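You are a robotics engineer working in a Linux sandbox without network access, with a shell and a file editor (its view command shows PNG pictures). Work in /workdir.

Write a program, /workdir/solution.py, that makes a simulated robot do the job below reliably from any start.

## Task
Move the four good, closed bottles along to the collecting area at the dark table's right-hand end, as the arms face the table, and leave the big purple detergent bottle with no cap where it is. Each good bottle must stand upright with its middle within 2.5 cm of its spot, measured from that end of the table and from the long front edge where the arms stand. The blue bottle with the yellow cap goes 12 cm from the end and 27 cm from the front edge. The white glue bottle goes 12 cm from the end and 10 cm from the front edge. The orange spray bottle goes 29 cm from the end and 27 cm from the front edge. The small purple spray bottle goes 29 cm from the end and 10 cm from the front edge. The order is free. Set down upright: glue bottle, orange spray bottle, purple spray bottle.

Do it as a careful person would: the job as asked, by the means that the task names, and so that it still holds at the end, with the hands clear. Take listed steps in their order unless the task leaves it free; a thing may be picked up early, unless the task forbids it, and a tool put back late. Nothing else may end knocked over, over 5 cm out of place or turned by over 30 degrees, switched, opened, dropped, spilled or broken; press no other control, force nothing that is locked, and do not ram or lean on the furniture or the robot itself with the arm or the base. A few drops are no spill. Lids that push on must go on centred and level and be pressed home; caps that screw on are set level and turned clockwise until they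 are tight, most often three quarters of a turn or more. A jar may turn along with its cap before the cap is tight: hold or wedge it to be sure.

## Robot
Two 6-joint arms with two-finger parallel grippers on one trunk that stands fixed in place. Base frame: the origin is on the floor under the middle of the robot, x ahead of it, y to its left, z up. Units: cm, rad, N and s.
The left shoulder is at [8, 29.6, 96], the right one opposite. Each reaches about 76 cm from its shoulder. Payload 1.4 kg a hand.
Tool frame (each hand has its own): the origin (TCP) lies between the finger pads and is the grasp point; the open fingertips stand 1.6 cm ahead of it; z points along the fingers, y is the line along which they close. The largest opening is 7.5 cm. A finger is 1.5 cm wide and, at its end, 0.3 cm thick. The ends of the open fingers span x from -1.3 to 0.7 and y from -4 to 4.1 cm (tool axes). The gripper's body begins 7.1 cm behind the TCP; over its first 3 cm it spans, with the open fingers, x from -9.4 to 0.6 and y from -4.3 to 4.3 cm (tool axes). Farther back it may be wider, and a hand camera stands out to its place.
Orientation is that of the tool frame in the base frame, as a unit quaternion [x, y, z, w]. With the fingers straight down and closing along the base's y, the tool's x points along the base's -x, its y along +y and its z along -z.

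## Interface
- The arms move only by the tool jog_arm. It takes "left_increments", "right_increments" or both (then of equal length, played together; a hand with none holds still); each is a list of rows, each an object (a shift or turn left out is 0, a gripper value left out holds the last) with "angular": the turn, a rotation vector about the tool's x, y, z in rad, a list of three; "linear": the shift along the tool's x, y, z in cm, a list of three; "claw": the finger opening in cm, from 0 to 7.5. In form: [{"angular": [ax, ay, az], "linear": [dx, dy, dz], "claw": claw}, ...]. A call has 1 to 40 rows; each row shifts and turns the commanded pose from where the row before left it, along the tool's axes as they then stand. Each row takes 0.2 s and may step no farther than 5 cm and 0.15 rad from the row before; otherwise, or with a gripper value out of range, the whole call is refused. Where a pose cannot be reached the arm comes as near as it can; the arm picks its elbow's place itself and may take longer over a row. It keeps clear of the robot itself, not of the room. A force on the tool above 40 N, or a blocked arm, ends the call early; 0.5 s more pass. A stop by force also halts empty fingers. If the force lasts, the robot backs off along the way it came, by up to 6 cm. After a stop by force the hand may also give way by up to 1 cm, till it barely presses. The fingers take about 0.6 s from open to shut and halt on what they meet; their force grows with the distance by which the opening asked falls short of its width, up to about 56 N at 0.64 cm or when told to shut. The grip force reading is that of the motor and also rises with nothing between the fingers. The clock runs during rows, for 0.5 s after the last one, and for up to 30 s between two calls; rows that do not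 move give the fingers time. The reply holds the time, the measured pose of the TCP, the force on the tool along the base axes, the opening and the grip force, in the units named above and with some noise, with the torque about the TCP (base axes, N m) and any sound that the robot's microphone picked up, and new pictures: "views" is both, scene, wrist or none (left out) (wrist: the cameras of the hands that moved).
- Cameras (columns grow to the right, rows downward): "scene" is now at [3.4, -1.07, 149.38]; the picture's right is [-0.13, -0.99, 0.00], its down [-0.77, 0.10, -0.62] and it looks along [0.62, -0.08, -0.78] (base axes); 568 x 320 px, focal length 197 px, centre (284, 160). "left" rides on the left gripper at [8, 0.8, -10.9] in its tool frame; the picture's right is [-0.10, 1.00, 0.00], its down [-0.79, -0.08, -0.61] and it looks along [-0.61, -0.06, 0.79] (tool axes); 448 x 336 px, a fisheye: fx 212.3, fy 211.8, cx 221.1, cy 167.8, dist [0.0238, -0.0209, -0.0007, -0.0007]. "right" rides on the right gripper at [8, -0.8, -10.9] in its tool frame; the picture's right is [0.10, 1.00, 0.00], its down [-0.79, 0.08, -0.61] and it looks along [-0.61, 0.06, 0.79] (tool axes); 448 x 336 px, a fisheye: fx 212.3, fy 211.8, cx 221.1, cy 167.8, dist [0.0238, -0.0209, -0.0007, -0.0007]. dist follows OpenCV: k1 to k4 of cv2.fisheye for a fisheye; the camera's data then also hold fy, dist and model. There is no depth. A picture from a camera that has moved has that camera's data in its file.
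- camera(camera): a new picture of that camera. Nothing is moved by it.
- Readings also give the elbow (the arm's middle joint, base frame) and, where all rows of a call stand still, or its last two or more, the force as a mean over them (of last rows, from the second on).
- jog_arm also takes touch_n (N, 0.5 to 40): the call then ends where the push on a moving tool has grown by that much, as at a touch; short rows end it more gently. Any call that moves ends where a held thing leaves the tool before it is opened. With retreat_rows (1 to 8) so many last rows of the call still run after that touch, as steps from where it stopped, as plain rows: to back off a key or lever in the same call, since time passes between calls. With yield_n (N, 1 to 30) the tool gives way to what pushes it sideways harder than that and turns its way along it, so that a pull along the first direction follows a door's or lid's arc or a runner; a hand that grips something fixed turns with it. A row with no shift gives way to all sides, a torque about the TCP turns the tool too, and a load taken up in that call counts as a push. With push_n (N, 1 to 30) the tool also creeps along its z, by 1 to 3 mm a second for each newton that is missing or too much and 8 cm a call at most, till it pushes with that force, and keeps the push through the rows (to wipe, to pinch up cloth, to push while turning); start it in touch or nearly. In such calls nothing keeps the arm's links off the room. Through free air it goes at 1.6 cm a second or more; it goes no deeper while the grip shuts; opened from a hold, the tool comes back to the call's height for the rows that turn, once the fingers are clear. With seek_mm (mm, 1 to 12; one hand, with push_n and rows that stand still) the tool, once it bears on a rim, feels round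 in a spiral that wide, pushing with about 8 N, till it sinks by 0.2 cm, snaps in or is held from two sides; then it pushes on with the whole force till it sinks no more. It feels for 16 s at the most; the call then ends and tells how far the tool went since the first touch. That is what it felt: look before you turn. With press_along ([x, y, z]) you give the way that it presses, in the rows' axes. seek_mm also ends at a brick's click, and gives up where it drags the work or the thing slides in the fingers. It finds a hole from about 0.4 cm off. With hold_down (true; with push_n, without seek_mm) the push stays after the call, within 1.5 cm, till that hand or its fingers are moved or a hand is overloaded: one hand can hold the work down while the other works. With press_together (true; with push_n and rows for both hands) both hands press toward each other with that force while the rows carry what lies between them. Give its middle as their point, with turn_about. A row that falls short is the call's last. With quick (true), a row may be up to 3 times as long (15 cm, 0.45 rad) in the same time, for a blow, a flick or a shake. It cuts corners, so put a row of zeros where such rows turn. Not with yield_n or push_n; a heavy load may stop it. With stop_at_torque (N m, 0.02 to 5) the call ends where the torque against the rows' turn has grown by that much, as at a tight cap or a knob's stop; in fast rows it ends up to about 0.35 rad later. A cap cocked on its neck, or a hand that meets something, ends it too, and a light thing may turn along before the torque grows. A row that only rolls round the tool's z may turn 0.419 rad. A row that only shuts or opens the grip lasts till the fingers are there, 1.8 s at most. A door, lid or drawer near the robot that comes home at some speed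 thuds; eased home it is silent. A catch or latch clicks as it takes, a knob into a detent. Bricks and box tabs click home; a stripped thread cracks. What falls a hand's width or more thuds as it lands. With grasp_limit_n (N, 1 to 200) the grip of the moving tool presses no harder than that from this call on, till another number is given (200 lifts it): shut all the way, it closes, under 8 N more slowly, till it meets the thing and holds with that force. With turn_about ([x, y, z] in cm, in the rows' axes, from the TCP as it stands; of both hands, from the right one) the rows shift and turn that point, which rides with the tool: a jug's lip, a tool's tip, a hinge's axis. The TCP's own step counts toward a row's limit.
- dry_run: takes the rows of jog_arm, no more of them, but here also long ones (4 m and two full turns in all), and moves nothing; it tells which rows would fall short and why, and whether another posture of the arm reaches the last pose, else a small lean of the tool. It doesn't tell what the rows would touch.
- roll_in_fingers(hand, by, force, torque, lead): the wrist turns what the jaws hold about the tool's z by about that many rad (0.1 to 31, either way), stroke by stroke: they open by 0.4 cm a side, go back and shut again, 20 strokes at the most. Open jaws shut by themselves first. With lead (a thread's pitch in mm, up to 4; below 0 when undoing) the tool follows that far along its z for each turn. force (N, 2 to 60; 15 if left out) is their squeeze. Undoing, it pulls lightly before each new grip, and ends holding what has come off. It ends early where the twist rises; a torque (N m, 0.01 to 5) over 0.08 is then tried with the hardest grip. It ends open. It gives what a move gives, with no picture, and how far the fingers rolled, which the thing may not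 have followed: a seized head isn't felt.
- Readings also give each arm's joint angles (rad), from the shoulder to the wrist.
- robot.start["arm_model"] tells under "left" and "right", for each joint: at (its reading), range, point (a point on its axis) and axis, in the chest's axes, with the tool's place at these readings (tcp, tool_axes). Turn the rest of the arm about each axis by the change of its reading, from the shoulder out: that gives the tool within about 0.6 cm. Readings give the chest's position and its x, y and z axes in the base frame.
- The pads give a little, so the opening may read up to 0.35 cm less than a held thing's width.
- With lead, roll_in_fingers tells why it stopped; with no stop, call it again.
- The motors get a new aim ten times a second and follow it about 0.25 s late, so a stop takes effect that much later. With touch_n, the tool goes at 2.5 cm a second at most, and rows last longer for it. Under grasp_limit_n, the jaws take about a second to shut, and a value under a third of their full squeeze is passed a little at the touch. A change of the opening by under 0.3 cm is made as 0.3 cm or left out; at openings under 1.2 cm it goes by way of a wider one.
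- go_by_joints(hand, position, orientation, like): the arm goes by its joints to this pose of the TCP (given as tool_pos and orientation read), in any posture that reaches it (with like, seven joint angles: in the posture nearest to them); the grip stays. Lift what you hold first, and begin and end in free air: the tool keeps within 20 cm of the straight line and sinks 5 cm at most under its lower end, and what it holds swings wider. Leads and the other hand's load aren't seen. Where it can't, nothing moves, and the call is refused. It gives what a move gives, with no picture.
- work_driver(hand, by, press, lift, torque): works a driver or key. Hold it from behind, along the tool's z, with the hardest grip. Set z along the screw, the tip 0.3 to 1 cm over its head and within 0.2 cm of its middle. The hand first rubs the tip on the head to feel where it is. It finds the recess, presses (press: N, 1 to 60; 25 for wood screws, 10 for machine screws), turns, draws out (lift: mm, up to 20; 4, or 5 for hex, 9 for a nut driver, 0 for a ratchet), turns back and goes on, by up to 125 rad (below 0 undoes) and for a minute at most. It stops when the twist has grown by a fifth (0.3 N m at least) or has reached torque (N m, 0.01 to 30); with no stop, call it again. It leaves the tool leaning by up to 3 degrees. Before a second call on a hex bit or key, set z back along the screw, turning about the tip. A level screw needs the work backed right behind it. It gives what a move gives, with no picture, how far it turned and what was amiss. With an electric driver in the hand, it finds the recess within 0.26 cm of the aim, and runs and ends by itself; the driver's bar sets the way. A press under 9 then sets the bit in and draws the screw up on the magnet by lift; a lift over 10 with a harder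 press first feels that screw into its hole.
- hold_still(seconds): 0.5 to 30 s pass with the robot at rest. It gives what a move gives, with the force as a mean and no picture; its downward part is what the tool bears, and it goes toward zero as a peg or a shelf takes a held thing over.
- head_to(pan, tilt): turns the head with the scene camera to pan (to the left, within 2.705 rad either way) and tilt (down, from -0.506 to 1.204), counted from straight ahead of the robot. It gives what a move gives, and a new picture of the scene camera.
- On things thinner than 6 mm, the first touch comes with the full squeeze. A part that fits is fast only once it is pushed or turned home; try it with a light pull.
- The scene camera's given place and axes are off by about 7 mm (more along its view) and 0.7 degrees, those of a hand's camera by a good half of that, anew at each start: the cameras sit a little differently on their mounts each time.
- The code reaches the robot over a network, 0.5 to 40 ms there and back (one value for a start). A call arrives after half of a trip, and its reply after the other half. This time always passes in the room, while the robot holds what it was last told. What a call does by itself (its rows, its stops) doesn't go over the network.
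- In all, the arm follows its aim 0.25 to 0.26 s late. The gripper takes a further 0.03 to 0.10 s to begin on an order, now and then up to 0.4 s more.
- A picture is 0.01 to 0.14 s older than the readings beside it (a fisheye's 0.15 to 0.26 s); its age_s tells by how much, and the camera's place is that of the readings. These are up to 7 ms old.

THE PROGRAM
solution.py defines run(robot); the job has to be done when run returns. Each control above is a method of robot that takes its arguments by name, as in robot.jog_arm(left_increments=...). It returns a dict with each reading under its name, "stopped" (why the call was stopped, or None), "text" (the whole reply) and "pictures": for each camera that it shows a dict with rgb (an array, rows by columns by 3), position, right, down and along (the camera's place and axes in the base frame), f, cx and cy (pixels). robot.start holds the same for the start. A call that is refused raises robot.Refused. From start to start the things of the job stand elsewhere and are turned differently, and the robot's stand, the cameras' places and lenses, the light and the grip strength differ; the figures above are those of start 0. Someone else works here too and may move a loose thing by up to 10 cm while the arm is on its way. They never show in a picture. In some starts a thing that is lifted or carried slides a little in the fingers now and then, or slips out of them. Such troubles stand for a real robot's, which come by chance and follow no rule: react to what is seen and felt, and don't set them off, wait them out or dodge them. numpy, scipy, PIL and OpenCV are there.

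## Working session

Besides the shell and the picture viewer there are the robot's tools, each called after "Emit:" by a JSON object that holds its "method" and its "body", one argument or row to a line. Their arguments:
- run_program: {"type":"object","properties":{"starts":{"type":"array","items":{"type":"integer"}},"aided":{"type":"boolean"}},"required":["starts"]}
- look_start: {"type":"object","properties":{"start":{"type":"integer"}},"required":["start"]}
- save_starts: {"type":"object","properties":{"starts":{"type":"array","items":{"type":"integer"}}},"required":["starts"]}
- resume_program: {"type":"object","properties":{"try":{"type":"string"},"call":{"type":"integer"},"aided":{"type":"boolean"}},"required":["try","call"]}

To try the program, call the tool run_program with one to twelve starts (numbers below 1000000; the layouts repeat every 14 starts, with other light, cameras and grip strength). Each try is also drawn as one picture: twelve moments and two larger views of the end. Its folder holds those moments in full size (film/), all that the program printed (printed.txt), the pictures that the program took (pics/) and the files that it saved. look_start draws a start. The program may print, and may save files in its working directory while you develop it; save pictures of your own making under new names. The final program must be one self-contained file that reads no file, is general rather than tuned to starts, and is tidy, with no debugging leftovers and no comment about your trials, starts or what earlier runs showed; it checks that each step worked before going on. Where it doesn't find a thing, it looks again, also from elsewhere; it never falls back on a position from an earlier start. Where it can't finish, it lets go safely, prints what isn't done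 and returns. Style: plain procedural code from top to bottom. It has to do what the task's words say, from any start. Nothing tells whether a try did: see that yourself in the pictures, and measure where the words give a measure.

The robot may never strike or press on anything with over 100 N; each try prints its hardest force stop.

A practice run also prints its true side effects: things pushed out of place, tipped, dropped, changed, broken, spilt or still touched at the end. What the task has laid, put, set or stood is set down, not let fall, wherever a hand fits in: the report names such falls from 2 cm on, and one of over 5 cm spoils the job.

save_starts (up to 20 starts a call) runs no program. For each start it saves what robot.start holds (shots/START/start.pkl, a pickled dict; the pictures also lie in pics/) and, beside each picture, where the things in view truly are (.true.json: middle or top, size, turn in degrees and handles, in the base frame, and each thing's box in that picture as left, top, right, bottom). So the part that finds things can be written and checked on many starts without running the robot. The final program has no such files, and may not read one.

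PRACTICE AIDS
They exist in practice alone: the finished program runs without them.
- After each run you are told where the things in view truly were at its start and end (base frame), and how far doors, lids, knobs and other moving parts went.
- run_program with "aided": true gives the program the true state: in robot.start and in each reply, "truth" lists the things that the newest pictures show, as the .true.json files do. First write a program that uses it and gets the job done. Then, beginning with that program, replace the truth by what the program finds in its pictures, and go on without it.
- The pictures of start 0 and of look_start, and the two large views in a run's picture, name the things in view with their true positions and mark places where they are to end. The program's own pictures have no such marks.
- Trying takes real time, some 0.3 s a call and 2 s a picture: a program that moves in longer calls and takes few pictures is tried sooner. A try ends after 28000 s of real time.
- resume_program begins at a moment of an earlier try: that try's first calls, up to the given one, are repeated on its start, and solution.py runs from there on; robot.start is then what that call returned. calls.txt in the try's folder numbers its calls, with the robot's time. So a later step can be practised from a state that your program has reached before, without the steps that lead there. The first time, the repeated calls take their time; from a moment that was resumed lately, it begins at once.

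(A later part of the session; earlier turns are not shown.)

View /workdir/pics/m.png

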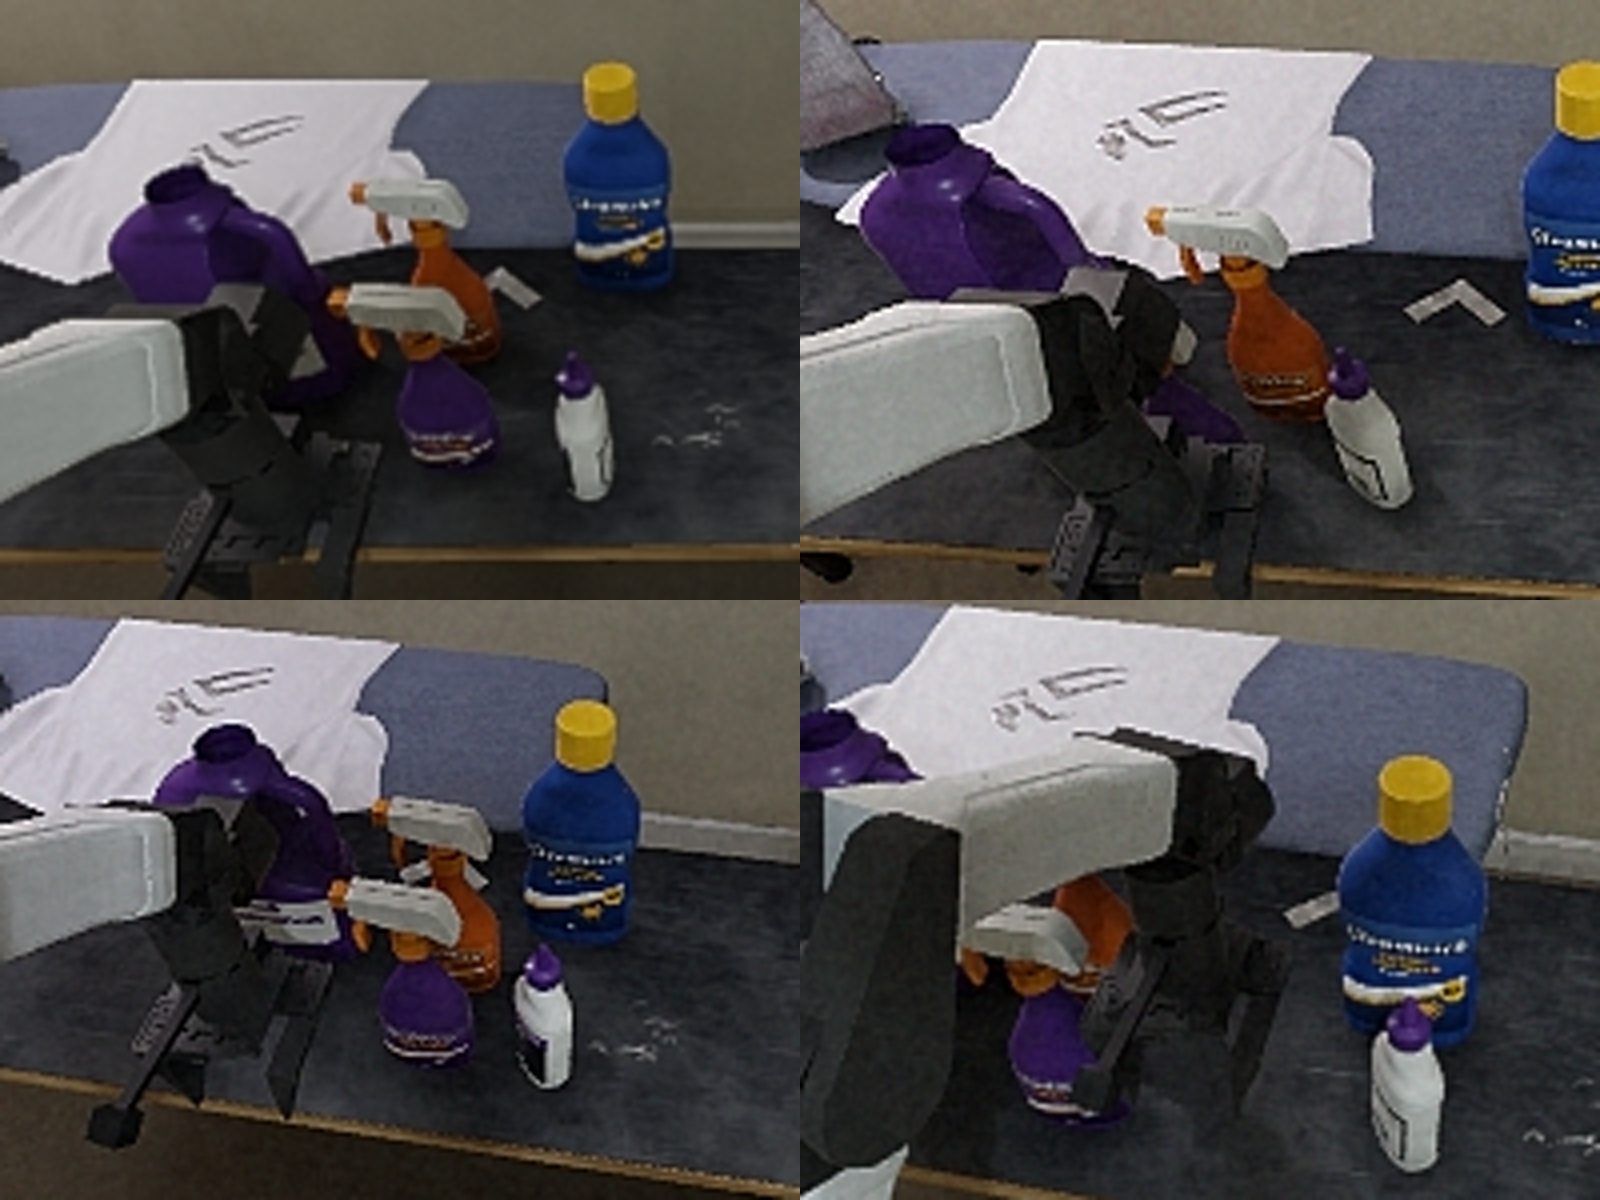

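View /workdir/pics/m2.png

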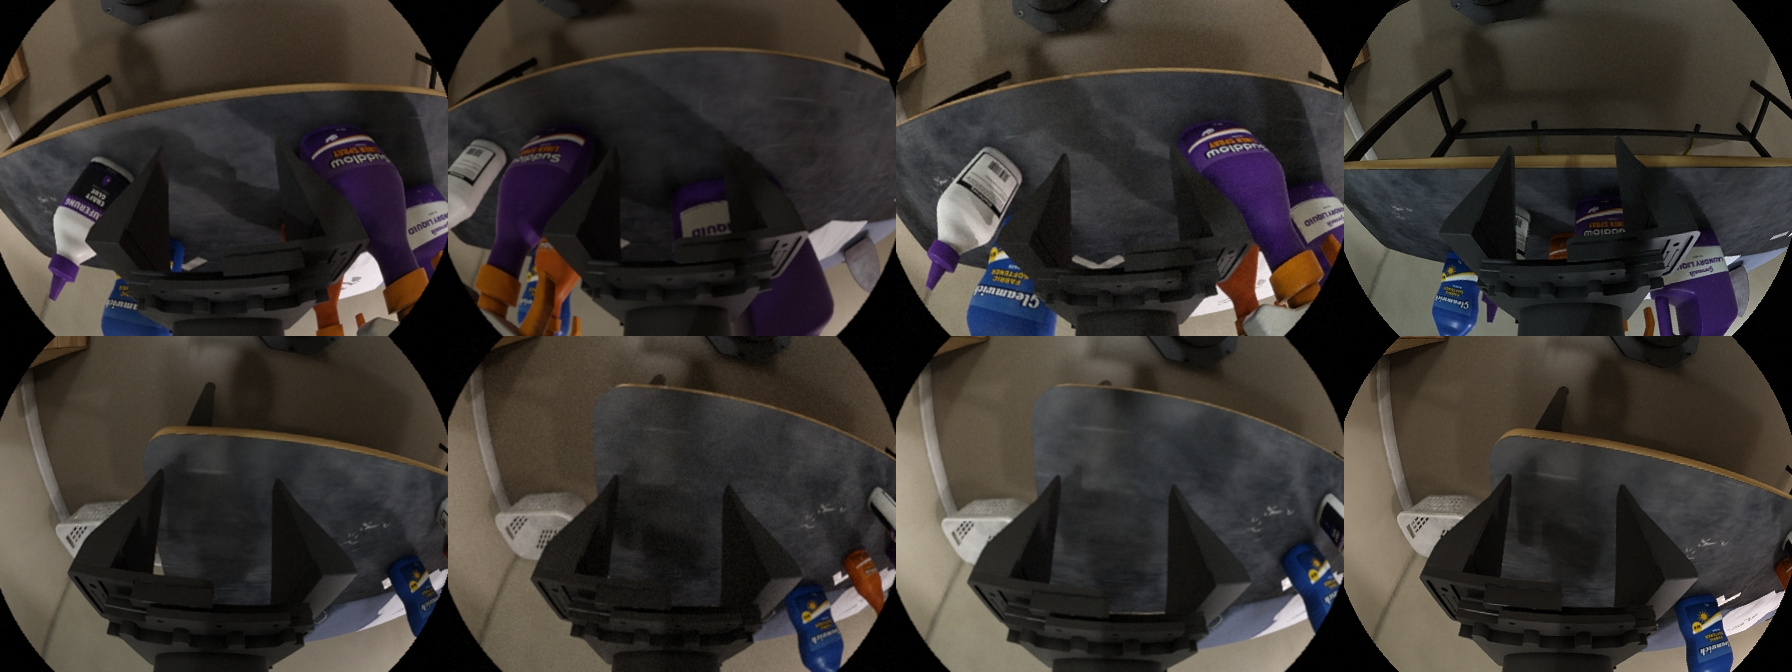

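```bash
mkdir -p /workdir/dev; cd /workdir; cat > dev/base.py <<'E'
import numpy as np, cv2, pickle
from scipy.spatial.transform import Rotation as Rot
np.set_printoptions(precision=2, suppress=True, linewidth=160)
BASE={'left':np.array([6.,30.,96.]),'right':np.array([6.,-30.,96.])}
def frame(head,pitch,roll=0.):
    h,p=np.radians(head),np.radians(pitch)
    z=np.array([np.cos(h)*np.cos(p),np.sin(h)*np.cos(p),-np.sin(p)])
    y=np.array([-np.sin(h),np.cos(h),0.])
    R=np.column_stack([np.cross(y,z),y,z])
    return R@Rot.from_rotvec([0,0,np.radians(roll)]).as_matrix()
def pose(r,h):
    return np.array(r[h+'_tool_pos'],float),Rot.from_quat(r[h+'_orientation']).as_matrix()
def ik(h,p,R):
    W=p-16.68*R[:,2]-4.33*R[:,0]-BASE[h]
    q1=np.arctan2(W[1],W[0]); er=np.array([np.cos(q1),np.sin(q1),0]); et=np.array([-np.sin(q1),np.cos(q1),0])
    z=R[:,2]; yaw=np.arcsin(np.clip(z@et,-1,1)); a=np.arctan2(z@er,z[2])%(2*np.pi)
    P=np.array([W@er-2-7.38*np.sin(a),W[2]-7.38*np.cos(a)]); d=np.hypot(*P)
    c=(d*d-26.4**2-25.22**2)/(2*26.4*25.22)
    if abs(c)>1: return None
    rel=np.arccos(c); q2=np.arctan2(P[0],P[1])-np.arctan2(25.22*np.sin(rel),26.4+25.22*np.cos(rel)); q4=rel+.24
    q5=a-q2-q4
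    x0=np.cross(et,np.sin(a)*er+np.cos(a)*np.array([0,0,1.]))
    roll=np.arctan2(np.cross(x0,R[:,0])@z,x0@R[:,0])
    return np.array([q1,q2,q4,q5,yaw,roll,d])
class Ctl:
    def __init__(s,robot):
        s.robot=robot; s.r=robot.start; s.cmd={h:pose(s.r,h) for h in BASE}; s.log=[]
    def rows(s,h,p,R,v=3.,w=.1,claw=None):
        p0,R0=s.cmd[h]; rv=Rot.from_matrix(R0.T@R).as_rotvec()
        n=max(1,int(np.ceil(max(np.linalg.norm(p-p0)/v,np.linalg.norm(rv)/w))))
        out=[]
        for i in range(n):
            Ri=R0@Rot.from_rotvec(rv*i/n).as_matrix()
            row={'linear':(Ri.T@(p-p0)/n).tolist(),'angular':(rv/n).tolist()}
            if claw is not None: row['claw']=claw
            out.append(row)
        return out
    def move(s,h,p,R=None,v=3.,w=.1,claw=None,tag='',**k):
        p=np.array(p,float); R=s.cmd[h][1] if R is None else R
        rows=s.rows(h,p,R,v,w,claw)
        for i in range(0,len(rows),40):
            s.r=s.robot.jog_arm(**{h+'_increments':rows[i:i+40]},**k)
        s.cmd[h]=(p,R); s.rep(h,tag)
        return s.r
    def rep(s,h,tag=''):
        p,R=s.cmd[h]; pm,Rm=pose(s.r,h)
        print(tag,h,'t',s.r['t'],'cmd',p,'err',pm-p,np.degrees(Rot.from_matrix(Rm@R.T).as_rotvec()),'F',s.r[h+'_contact_force'],'w',s.r[h+'_width'],s.r[h+'_finger_force'],s.r['stopped'] or '')
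    def pic(s,c,tag=''):
        s.r=s.robot.camera(camera=c); s.log.append((tag,c,s.r)); return s.r['pictures'][c]
    def head(s,pan,tilt,tag=''):
        s.r=s.robot.head_to(pan=pan,tilt=tilt); s.log.append((tag,'scene',s.r)); return s.r['pictures']['scene']
    def save(s): pickle.dump(s.log,open('log.pkl','wb'))
E
cat > dev/e1.py <<'E'
def run(robot):
    c=Ctl(robot)
    p,R=c.cmd['left']
    c.move('left',[24,p[1],p[2]+2],frame(0,90))
    print(c.r['text'])
    for i in range(3): c.move('left',c.cmd['left'][0],tag='null')
    c.move('left',[26,p[1],100],frame(0,70))
    c.move('left',[22,50,100],frame(50,60))
    print(ik('left',*pose(c.r,'left')),c.r['left_joint angles'])
    c.move('right',[28,-30,92],frame(0,85))
    c.move('right',[28,-42,100],frame(-28,60))
    print(ik('right',*pose(c.r,'right')),c.r['right_joint angles'])
    for pan,tilt in [(0.1,.85),(.5,.8),(-.3,.8),(1.3,.8),(-1.3,.8),(2.3,.8),(-2.3,.8),(0,1.2),(0.1,.85)]: c.head(pan,tilt)
    c.move('left',[28,30,100],frame(0,45))
    c.move('left',[34,25,98],frame(-10,20)); c.pic('left'); c.pic('scene')
    c.move('left',[38,24.5,95],frame(-10,10)); c.pic('left'); c.pic('scene')
    c.move('left',[41,24,95],frame(-10,0)); c.pic('left'); c.pic('scene')
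    print(ik('left',*pose(c.r,'left')),c.r['left_joint angles'])
    c.move('right',[30,-25,102],frame(10,50))
    c.move('right',[32,-5,100],frame(65,30)); c.pic('right'); c.pic('scene')
    c.move('right',[34,8,104],frame(75,35)); c.pic('right'); c.pic('scene')
    print(ik('right',*pose(c.r,'right')),c.r['right_joint angles'])
    c.move('left',c.cmd['left'][0],claw=3.0); c.move('left',c.cmd['left'][0]); c.pic('left'); c.pic('right')
    c.move('left',c.cmd['left'][0],claw=0.0); c.move('left',c.cmd['left'][0]); c.pic('left'); c.pic('right')
    c.save()
E
cat dev/base.py dev/e1.py > solution.py; python3 - <<'E'
exec(open('/workdir/dev/base.py').read())
for h,p,R in [('left',[24,30,90],frame(0,90)),('left',[26,30,100],frame(0,70)),('left',[22,50,100],frame(50,60)),('left',[28,30,100],frame(0,45)),('left',[34,25,98],frame(-10,20)),('left',[38,24.5,95],frame(-10,10)),('left',[41,24,95],frame(-10,0)),('right',[32,-5,100],frame(65,30)),('right',[34,8,104],frame(75,35))]:
    print(ik(h,np.array(p,float),R))
E
```

```text
[ 0.   -0.14  2.27  1.    0.    0.   27.19]
[ 0.   -0.43  2.08  1.15  0.    0.   31.31]
[ 0.9  -0.38  2.09  0.91 -0.01  0.02 31.05]
[ 0.   -0.78  2.38  0.76  0.    0.   24.82]
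[-0.18 -0.84  2.78 -0.02  0.   -0.   15.25]
[-0.17 -0.47  2.97 -0.76 -0.01  0.   10.58]
[-0.17 -0.03  2.99 -1.39 -0.01 -0.   10.02]
[ 0.59 -0.3   2.31  0.16  0.47 -0.3  26.35]
[ 0.83  0.15  1.67  0.41  0.39 -0.29 38.92]
```

Emit:
{"method": "run_program", "body": {
  "starts": [13],
  "aided": true
}}

```text
start 13: the program crashed; ended at 37 s after 27 calls; force stops 0; side effects: none; picture: runs/003_start13/film.png
truly, at the start (base frame, cm): fabric softener middle [73.2, 7.2, 93.1], turned -90.0 degrees; table right end top [58.5, -14.0, 80.0], turned -90.0 degrees; glue bottle middle [46.6, 9.2, 88.7], turned -178.0 degrees; stain spray bottle middle [62.2, 25.0, 91.2], turned -90.0 degrees; linen spray bottle middle [48.8, 22.8, 91.2], turned -90.0 degrees; laundry detergent middle [59.0, 42.8, 94.1], turned -90.0 degrees; chevron reflector middle [70.4, 22.0, 80.0], its own corners [[67.7, 25.8, 80.0], [67.7, 18.2, 80.0], [74.0, 22.0, 80.0], [74.0, 22.0, 80.0]], 100% lying open
truly, at the end (base frame, cm): fabric softener middle [73.2, 7.2, 93.1], turned -90.0 degrees; table right end top [58.5, -14.0, 80.0], turned -90.0 degrees; glue bottle middle [46.6, 9.2, 88.7], turned -178.0 degrees; stain spray bottle middle [62.2, 25.0, 91.2], turned -90.0 degrees; linen spray bottle middle [48.8, 22.8, 91.2], turned -90.0 degrees; linen spray bottle trigger middle [48.8, 25.9, 98.0], turned to -0.0 degrees (shut 0.0, open 20.0); stain spray bottle trigger middle [62.2, 28.1, 98.0], turned to -0.0 degrees (shut 0.0, open 20.0); laundry detergent middle [59.0, 42.8, 94.1], turned -90.0 degrees; chevron reflector middle [70.4, 22.0, 80.0], its own corners [[67.7, 25.8, 80.0], [67.7, 18.2, 80.0], [74.0, 22.0, 80.0], [74.0, 22.0, 80.0]],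 100% lying open; lid middle [73.2, 7.2, 104.8], turned -90.0 degrees
truly, parts that move: linen spray bottle trigger turns from 0 (shut) to 20 (open) degrees: -0 at the start, -0 to -0 on the way, -0 at the end; stain spray bottle trigger turns from 0 (shut) to 20 (open) degrees: -0 at the start, -0 to -0 on the way, -0 at the end
w: [4.51, 29.99, 122.19]
right_tool_pos: [39.67, -30.39, 88.45]
right_orientation: [0.001, 1.0, -0.003, -0.001]
right_contact_force: [0.3, -0.6, 0.4]
right_moment: [0.0, 0.02, 0.0]
right_width: 7.5
right_finger_force: 0.1
right_joint angles: [-0.007, 0.468, 0.0, 1.63, 1.045, 1.578, -0.005]
right_elbow: [19.88, -30.1, 119.6]
left joints allow a turn about the tool's z of: [2.269, -2.269]
chest position: [-0.01, 0.02, 96.01]
chest axes: [[1.0, 0.0, 0.0], [0.0, 1.0, 0.0], [0.0, 0.0, 1.0]]
head pan, tilt: [0.005, 0.803]
null left t 1.9 cmd [24.   29.82 90.41] err [ 0.19  0.   -0.14] [-0.11 -0.34 -0.11] F [2.9, 1.0, 0.1] w 7.5 0.0 
null left t 2.6 cmd [24.   29.82 90.41] err [ 0.19  0.   -0.14] [-0.11 -0.34 -0.11] F [3.1, 0.9, 0.7] w 7.5 0.1 
null left t 3.3 cmd [24.   29.82 90.41] err [ 0.19  0.   -0.14] [-0.11 -0.34 -0.11] F [3.4, 0.1, 0.5] w 7.5 0.2 
 left t 4.7 cmd [ 26.    29.82 100.  ] err [-0.06 -0.11 -0.34] [-0.32  0.19 -0.17] F [1.1, 0.2, -3.3] w 7.5 0.0 
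 left t 7.0 cmd [ 22.  50. 100.] err [-0.16 -0.34 -0.23] [-0.43  0.44 -0.35] F [-1.6, -4.1, -3.8] w 7.5 0.1 
[ 0.9  -0.38  2.1   0.91 -0.01  0.03 30.87] [-0.895, -0.382, 0.0, 2.1, 0.911, 1.557, -0.026]
 right t 8.5 cmd [ 28. -30.  92.] err [ 0.34 -0.02 -0.26] [-0.22 -0.16 -0.12] F [5.2, -0.8, 1.4] w 7.5 0.1 
 right t 10.4 cmd [ 28. -42. 100.] err [-0.48  0.23 -0.53] [ 0.15  1.2  -0.07] F [-0.6, 2.5, -3.7] w 7.5 0.1 
[-0.5  -0.41  2.12  0.92 -0.   -0.01 30.42] [-0.496, -0.403, 0.0, 2.121, 0.92, 1.576, -0.007]
 left t 33.1 cmd [ 28.  30. 100.] err [-0.17 -0.14  0.15] [ 0.07  0.08 -0.47] F [1.8, 1.4, 2.7] w 7.5 0.1 
 left t 34.6 cmd [34. 25. 98.] err [-0.09  0.05  0.29] [-0.16 -0.05  0.23] F [-0.4, 2.5, 3.9] w 7.5 0.0 
 left t 35.7 cmd [38.  24.5 95. ] err [-0.06 -0.23  0.19] [-0.26 -0.28 -0.08] F [-1.2, 1.0, 4.3] w 7.5 0.1 
 left t 36.6 cmd [41. 24. 95.] err [ 0.04 -0.04  0.09] [-0.26 -0.22  0.02] F [-1.6, -1.0, 4.6] w 7.5 0.1 
Traceback (most recent call last):
  File "solution.py", line 70, in run
    print(ik('left',*pose(c.r,'left')),c.r['left_joint angles'])
                     ~~~~^^^^^^^^^^^^
  File "solution.py", line 12, in pose
    return np.array(r[h+'_tool_pos'],float),Rot.from_quat(r[h+'_orientation']).as_matrix()
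                    ~^^^^^^^^^^^^^^^
KeyError: 'left_tool_pos'
```

```bash
cd /workdir; python3 - <<'E'
s=open('dev/base.py').read()
s=s.replace("s.r=s.robot.camera(camera=c); s.log.append((tag,c,s.r)); return s.r['pictures'][c]","g=s.robot.camera(camera=c); s.log.append((tag,c,{**s.r,**g})); return g['pictures'][c]")
open('dev/base.py','w').write(s)
E
cat dev/base.py dev/e1.py > solution.py; ls runs/003_start13 runs/003_start13/pics; cat runs/003_start13/calls.txt | cut -c1-200 | head -30
```

```text
runs/003_start13:
calls.txt
film
film.png
pics
printed.txt
solution.py

runs/003_start13/pics:
000_left.json
000_left.png
000_right.json
000_right.png
000_scene.json
000_scene.png
010_scene.json
010_scene.png
011_scene.json
011_scene.png
012_scene.json
012_scene.png
013_scene.json
013_scene.png
014_scene.json
014_scene.png
015_scene.json
015_scene.png
016_scene.json
016_scene.png
017_scene.json
017_scene.png
018_scene.json
018_scene.png
021_left.json
021_left.png
022_scene.json
022_scene.png
024_left.json
024_left.png
025_scene.json
025_scene.png
027_left.json
027_left.png
028_scene.json
028_scene.png
1 1.1 s jog_arm
2 1.9 s jog_arm
3 2.6 s jog_arm
4 3.3 s jog_arm
5 4.7 s jog_arm
6 7.0 s jog_arm
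7 8.5 s jog_arm
8 10.4 s jog_arm
9 11.5 s head_to
10 12.8 s head_to
11 14.4 s head_to
12 16.5 s head_to
13 19.2 s head_to
14 22.6 s head_to
15 26.7 s head_to
16 29.3 s head_to
17 30.5 s head_to
18 33.1 s jog_arm
19 34.6 s jog_arm
20 34.6 s camera
21 34.6 s camera
22 35.7 s jog_arm
23 35.7 s camera
24 35.7 s camera
25 36.6 s jog_arm
26 36.7 s camera
27 36.7 s camera
```

Emit:
{"method": "run_program", "body": {
  "starts": [13],
  "aided": true
}}

```text
start 13: the program ran to its end; ended at 47 s after 42 calls; force stops 0; side effects: none; picture: runs/004_start13/film.png
truly, at the start (base frame, cm): fabric softener middle [73.2, 7.2, 93.1], turned -90.0 degrees; table right end top [58.5, -14.0, 80.0], turned -90.0 degrees; glue bottle middle [46.6, 9.2, 88.7], turned -178.0 degrees; stain spray bottle middle [62.2, 25.0, 91.2], turned -90.0 degrees; linen spray bottle middle [48.8, 22.8, 91.2], turned -90.0 degrees; laundry detergent middle [59.0, 42.8, 94.1], turned -90.0 degrees; chevron reflector middle [70.4, 22.0, 80.0], its own corners [[67.7, 25.8, 80.0], [67.7, 18.2, 80.0], [74.0, 22.0, 80.0], [74.0, 22.0, 80.0]], 100% lying open
truly, at the end (base frame, cm): fabric softener middle [73.2, 7.2, 93.1], turned -90.0 degrees; table right end top [58.5, -14.0, 80.0], turned -90.0 degrees; glue bottle middle [46.6, 9.2, 88.7], turned -178.0 degrees; stain spray bottle middle [62.2, 25.0, 91.2], turned -90.0 degrees; linen spray bottle middle [48.8, 22.8, 91.2], turned -90.0 degrees; linen spray bottle trigger middle [48.8, 25.9, 98.0], turned to -0.0 degrees (shut 0.0, open 20.0); stain spray bottle trigger middle [62.2, 28.1, 98.0], turned to -0.0 degrees (shut 0.0, open 20.0); laundry detergent middle [59.0, 42.8, 94.1], turned -90.0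 degrees; chevron reflector middle [70.4, 22.0, 80.0], its own corners [[67.7, 25.8, 80.0], [67.7, 18.2, 80.0], [74.0, 22.0, 80.0], [74.0, 22.0, 80.0]], 100% lying open; lid middle [73.2, 7.2, 104.8], turned -90.0 degrees
truly, parts that move: linen spray bottle trigger turns from 0 (shut) to 20 (open) degrees: -0 at the start, -0 to -0 on the way, -0 at the end; stain spray bottle trigger turns from 0 (shut) to 20 (open) degrees: -0 at the start, -0 to -0 on the way, -0 at the end
w a turn about the tool's z of: [2.269, -2.269]
chest position: [-0.01, 0.02, 96.01]
chest axes: [[1.0, 0.0, 0.0], [0.0, 1.0, 0.0], [0.0, 0.0, 1.0]]
head pan, tilt: [0.005, 0.803]
null left t 1.9 cmd [24.   29.82 90.41] err [ 0.21  0.02 -0.1 ] [-0.11 -0.34 -0.  ] F [3.0, 0.6, 0.2] w 7.5 0.0 
null left t 2.6 cmd [24.   29.82 90.41] err [ 0.21  0.02 -0.1 ] [-0.11 -0.34 -0.  ] F [3.2, 0.5, 0.8] w 7.5 0.1 
null left t 3.3 cmd [24.   29.82 90.41] err [ 0.21  0.02 -0.1 ] [-0.11 -0.34 -0.  ] F [3.5, -0.3, 0.6] w 7.5 0.2 
 left t 4.6 cmd [ 26.    29.82 100.  ] err [-0.1  -0.12 -0.3 ] [-0.23  0.3  -0.04] F [-0.4, 0.3, -4.3] w 7.5 0.0 
 left t 7.0 cmd [ 22.  50. 100.] err [-0.21 -0.3  -0.21] [-0.36  0.63 -0.46] F [0.8, 0.4, 0.7] w 7.5 0.1 
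[ 0.9  -0.38  2.1   0.91 -0.01  0.03 30.91] [-0.897, -0.38, 0.0, 2.096, 0.915, 1.559, -0.03]
 right t 8.5 cmd [ 28. -30.  92.] err [ 0.34 -0.01 -0.25] [-0.22 -0.04 -0.12] F [5.5, -0.5, 1.1] w 7.5 0.0 
 right t 10.5 cmd [ 28. -42. 100.] err [-0.32  0.24 -0.32] [ 0.12  1.07 -0.09] F [2.5, 0.2, 1.9] w 7.5 0.1 
[-0.49 -0.4   2.11  0.92 -0.   -0.01 30.63] [-0.494, -0.4, 0.0, 2.112, 0.923, 1.574, -0.005]
 left t 33.2 cmd [ 28.  30. 100.] err [-0.16 -0.12  0.14] [ 0.04  0.44 -0.11] F [0.0, 2.5, -1.3] w 7.5 0.0 
 left t 34.9 cmd [34. 25. 98.] err [-0.07 -0.04  0.07] [-0.25  0.06  0.16] F [2.1, -0.7, 3.3] w 7.5 0.1 
 left t 35.9 cmd [38.  24.5 95. ] err [-0.04 -0.22  0.15] [-0.2   0.04  0.24] F [-0.8, -0.4, 3.4] w 7.5 0.0 
 left t 36.8 cmd [41. 24. 95.] err [ 0.02 -0.05 -0.01] [ 0.    0.   -0.07] F [-0.1, 0.7, 3.8] w 7.5 0.0 
[-0.17 -0.03  2.99 -1.39 -0.01  0.   10.04] [0.169, -0.031, 0.0, 2.991, -1.389, 1.566, -0.002]
 right t 38.8 cmd [ 30. -25. 102.] err [ 0.12 -0.01 -0.05] [0.03 0.22 0.27] F [0.7, -2.2, 0.0] w 7.5 0.0 
 right t 41.5 cmd [ 32.  -5. 100.] err [-0.14 -0.42 -0.41] [-0.63  0.6  -0.79] F [-2.8, -3.1, -2.4] w 7.5 0.0 
 right t 43.1 cmd [ 34.   8. 104.] err [-0.24 -0.22  0.13] [ 0.32 -0.34 -0.1 ] F [-4.3, -5.6, -3.0] w 7.5 0.0 
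[ 0.83  0.13  1.7   0.4   0.39 -0.29 38.56] [0.827, 0.136, 0.0, 1.691, 0.403, 1.182, -0.291]
 left t 44.3 cmd [41. 24. 95.] err [ 0.04 -0.01 -0.12] [0.02 0.24 0.1 ] F [-0.3, -1.0, 0.8] w 3.02 0.0 
 left t 45.0 cmd [41. 24. 95.] err [ 0.04 -0.01 -0.12] [0.02 0.24 0.1 ] F [0.5, -0.4, 2.0] w 3.02 0.1 
 left t 46.0 cmd [41. 24. 95.] err [ 0.03 -0.04 -0.12] [0.02 0.24 0.1 ] F [-0.3, -0.9, 0.5] w 0.0 36.6 
 left t 46.7 cmd [41. 24. 95.] err [ 0.03 -0.04 -0.12] [0.02 0.24 0.1 ] F [-0.1, -0.4, 0.0] w 0.0 36.9
```

```bash
cd /workdir; cat > dev/mont.py <<'E'
import sys,cv2,numpy as np,glob
def mont(files,cols,scale,out='pics/m.png',gamma=.75,crop=None):
    ims=[cv2.imread(f) for f in files]
    if crop: ims=[i[crop[1]:crop[3],crop[0]:crop[2]] for i in ims]
    ims=[cv2.resize((255*(i/255.)**gamma).astype(np.uint8),None,fx=scale,fy=scale,interpolation=cv2.INTER_CUBIC if scale>1 else cv2.INTER_AREA) for i in ims]
    for i,f in zip(ims,files): cv2.putText(i,f.split('/')[-1][:-4],(3,14),0,.5,(0,255,0),1)
    H=max(i.shape[0] for i in ims);W=max(i.shape[1] for i in ims)
    rows=(len(ims)+cols-1)//cols; M=np.zeros((rows*H,cols*W,3),np.uint8)
    for k,i in enumerate(ims): M[k//cols*H:k//cols*H+i.shape[0],k%cols*W:k%cols*W+i.shape[1]]=i
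    cv2.imwrite(out,M)
if __name__=='__main__': mont(sys.argv[4:],int(sys.argv[2]),float(sys.argv[3]),sys.argv[1])
E
ls runs/004_start13/pics/*.png | tr '\n' ' ' | sed 's#runs/004_start13/pics/##g'; python3 dev/mont.py pics/m.png 3 1 runs/004_start13/pics/01[0-8]_scene.png; python3 dev/mont.py pics/m2.png 3 1.4 $(ls runs/004_start13/pics/0[2-9]*_left.png runs/004_start13/pics/0[2-9]*_right.png)
```

```text
000_left.png 000_right.png 000_scene.png 010_scene.png 011_scene.png 012_scene.png 013_scene.png 014_scene.png 015_scene.png 016_scene.png 017_scene.png 018_scene.png 021_left.png 022_scene.png 024_left.png 025_scene.png 027_left.png 028_scene.png 031_right.png 032_scene.png 034_right.png 035_scene.png 038_left.png 039_right.png 042_left.png 043_right.png 
```

View /workdir/pics/m.png

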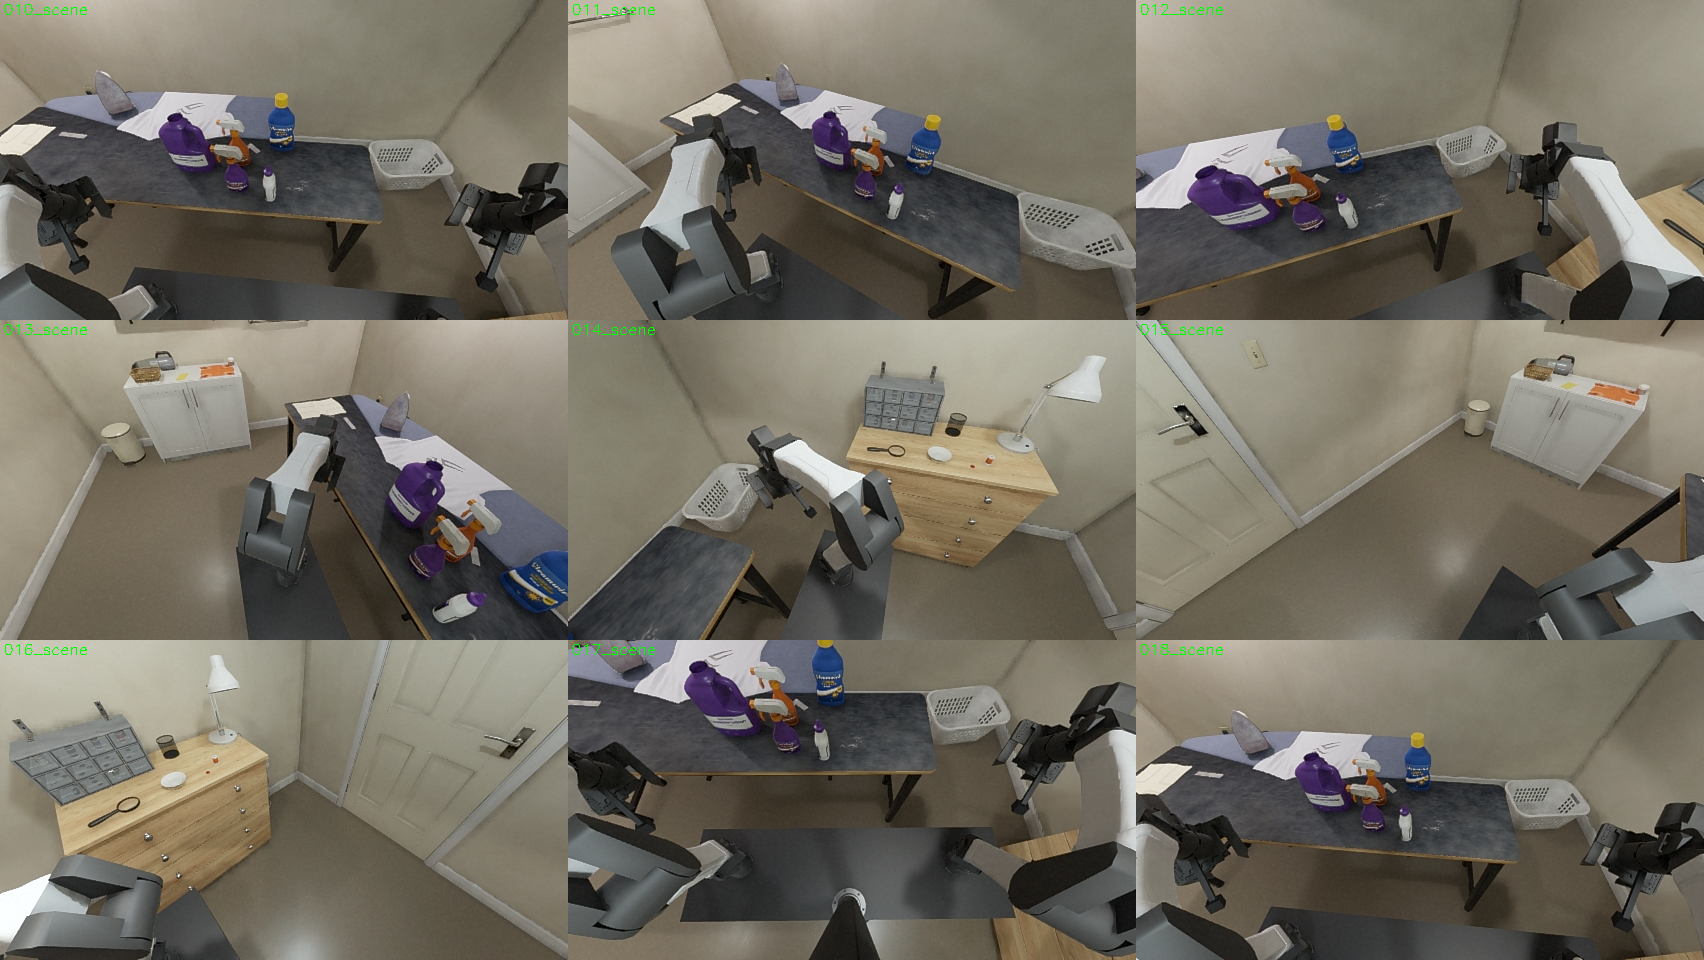

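View /workdir/pics/m2.png

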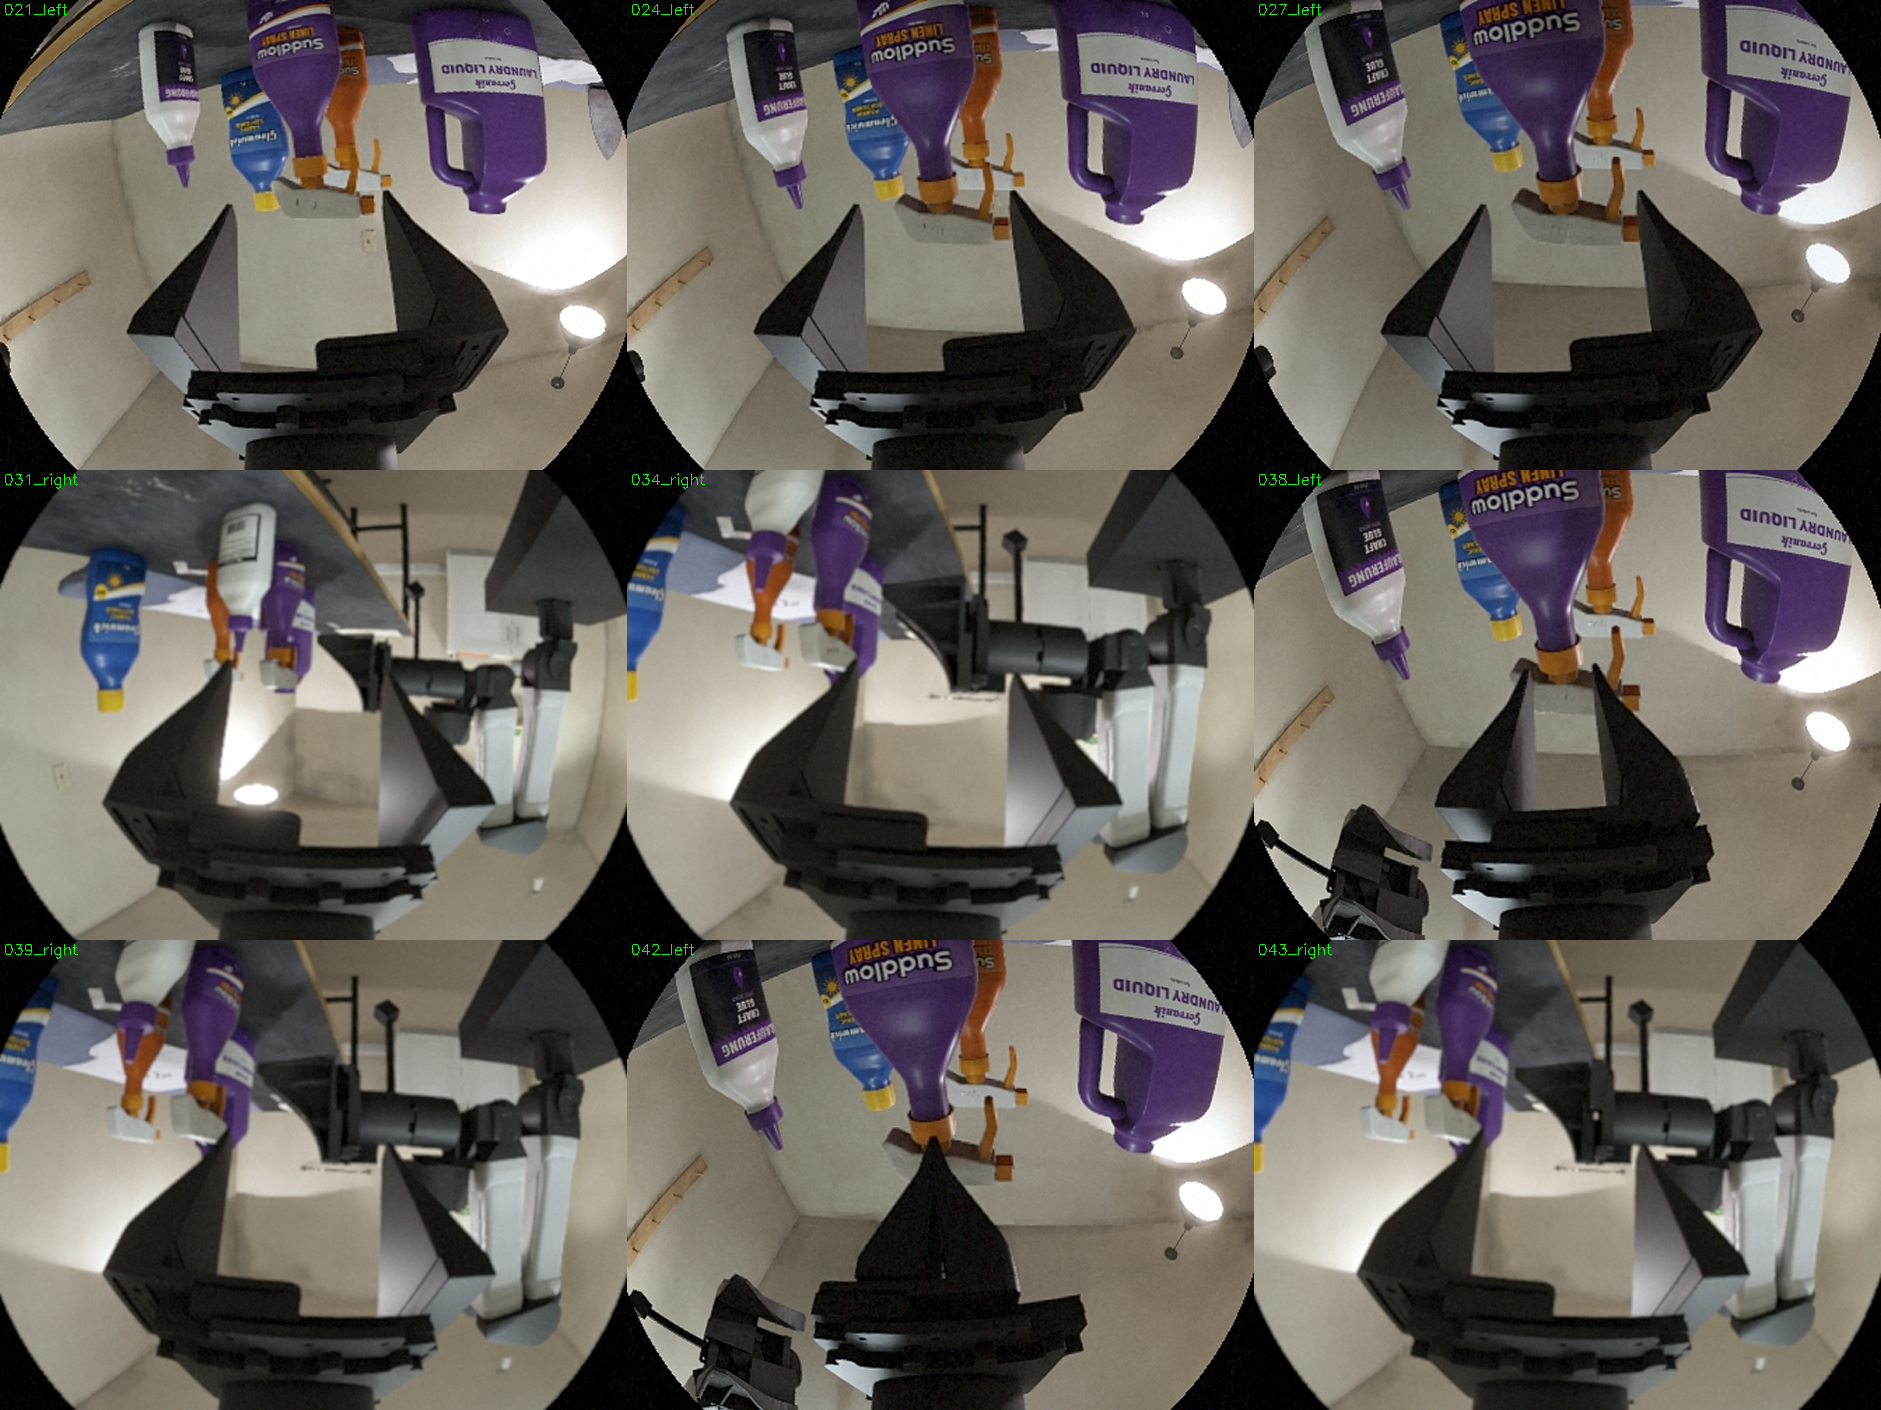

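```bash
cd /workdir; cat > dev/cam.py <<'E'
import numpy as np, cv2, pickle
def project(c,P):
    d=np.asarray(P,float)-c['position']; x,y,z=d@c['right'],d@c['down'],d@c['along']
    if 'dist' not in c: return np.stack([c['cx']+c['f']*x/z,c['cy']+c['f']*y/z],-1)
    r=np.hypot(x,y)+1e-9; t=np.arctan2(r,z); k=c['dist']; td=t*(1+k[0]*t**2+k[1]*t**4+k[2]*t**6+k[3]*t**8)
    return np.stack([c['cx']+c['f']*td*x/r,c['cy']+c['fy']*td*y/r],-1)
def ray(c,uv):
    uv=np.asarray(uv,float); x=(uv[...,0]-c['cx'])/c['f']; y=(uv[...,1]-c['cy'])/c.get('fy',c['f']); z=np.ones_like(x)
    if 'dist' in c:
        td=np.hypot(x,y)+1e-9; t=td.copy(); k=c['dist']
        for _ in range(8): t=td/(1+k[0]*t**2+k[1]*t**4+k[2]*t**6+k[3]*t**8)
        x,y,z=x/td*np.sin(t),y/td*np.sin(t),np.cos(t)
    d=x[...,None]*c['right']+y[...,None]*c['down']+z[...,None]*c['along']
    return d/np.linalg.norm(d,axis=-1,keepdims=True)
def rect(c,o,u,v,ur,vr,s=25,grid=True):
    o,u,v=map(lambda a:np.array(a,float),(o,u,v))
    U,V=np.meshgrid(np.arange(ur[0],ur[1],1/s),np.arange(vr[1],vr[0],-1/s))
    uv=project(c,o+U[...,None]*u+V[...,None]*v).astype(np.float32)
    im=cv2.remap(c['rgb'],uv[...,0],uv[...,1],cv2.INTER_CUBIC); im=(255*(im/255.)**.7).astype(np.uint8)[...,::-1].copy()
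    if grid:
        g=im.copy()
        for a in range(int(np.ceil(ur[0])),int(ur[1])+1):
            x=int((a-ur[0])*s); cv2.line(g,(x,0),(x,g.shape[0]),(0,255,0) if a%5==0 else (255,255,0),1)
        for b in range(int(np.ceil(vr[0])),int(vr[1])+1):
            y=int((vr[1]-b)*s); cv2.line(g,(0,y),(g.shape[1],y),(0,255,0) if b%5==0 else (255,255,0),1)
        im=cv2.addWeighted(im,.75,g,.25,0)
        for a in range(int(np.ceil(ur[0])),int(ur[1])+1):
            if a%5==0: cv2.putText(im,str(a),(int((a-ur[0])*s),12),0,.45,(0,0,255),1)
        for b in range(int(np.ceil(vr[0])),int(vr[1])+1):
            if b%5==0: cv2.putText(im,str(b),(0,int((vr[1]-b)*s)),0,.45,(0,0,255),1)
    return im
E
python3 - <<'E'
import sys; sys.path.insert(0,'dev')
from cam import *
L=pickle.load(open('runs/004_start13/log.pkl','rb'))
P=[(c,r['pictures'][c]) for t,c,r in L]
print([(i,c) for i,(c,p) in enumerate(P)])
a=rect(P[9][1],[48.8,22.8,80],[0,-1,0],[0,0,1],(-8,8),(-1,28),28)
b=rect(P[13][1],[48.8,22.8,80],[0,-1,0],[0,0,1],(-8,8),(-1,28),28)
c=rect(P[15][1],[46.6,9.2,80],[1,0,0],[0,0,1],(-6,6),(-1,28),28)
d=rect(P[15][1],[73.2,7.2,80],[.29,-.96,0],[0,0,1],(-8,8),(-1,28),28)
cv2.imwrite('pics/m.png',np.hstack([a,b,c,d]))
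h=np.radians(-10); z=np.array([np.cos(h),np.sin(h),0]); y=np.array([-np.sin(h),np.cos(h),0])
cv2.imwrite('pics/m2.png',np.vstack([rect(P[k][1],np.array([41,24,95])-y*w,z,[0,0,1],(-32,14),(-14,14),22) for k,w in((15,3.75),(22,0))]))
E
```

```text
[(0, 'scene'), (1, 'scene'), (2, 'scene'), (3, 'scene'), (4, 'scene'), (5, 'scene'), (6, 'scene'), (7, 'scene'), (8, 'scene'), (9, 'left'), (10, 'scene'), (11, 'left'), (12, 'scene'), (13, 'left'), (14, 'scene'), (15, 'right'), (16, 'scene'), (17, 'right'), (18, 'scene'), (19, 'left'), (20, 'right'), (21, 'left'), (22, 'right')]
```

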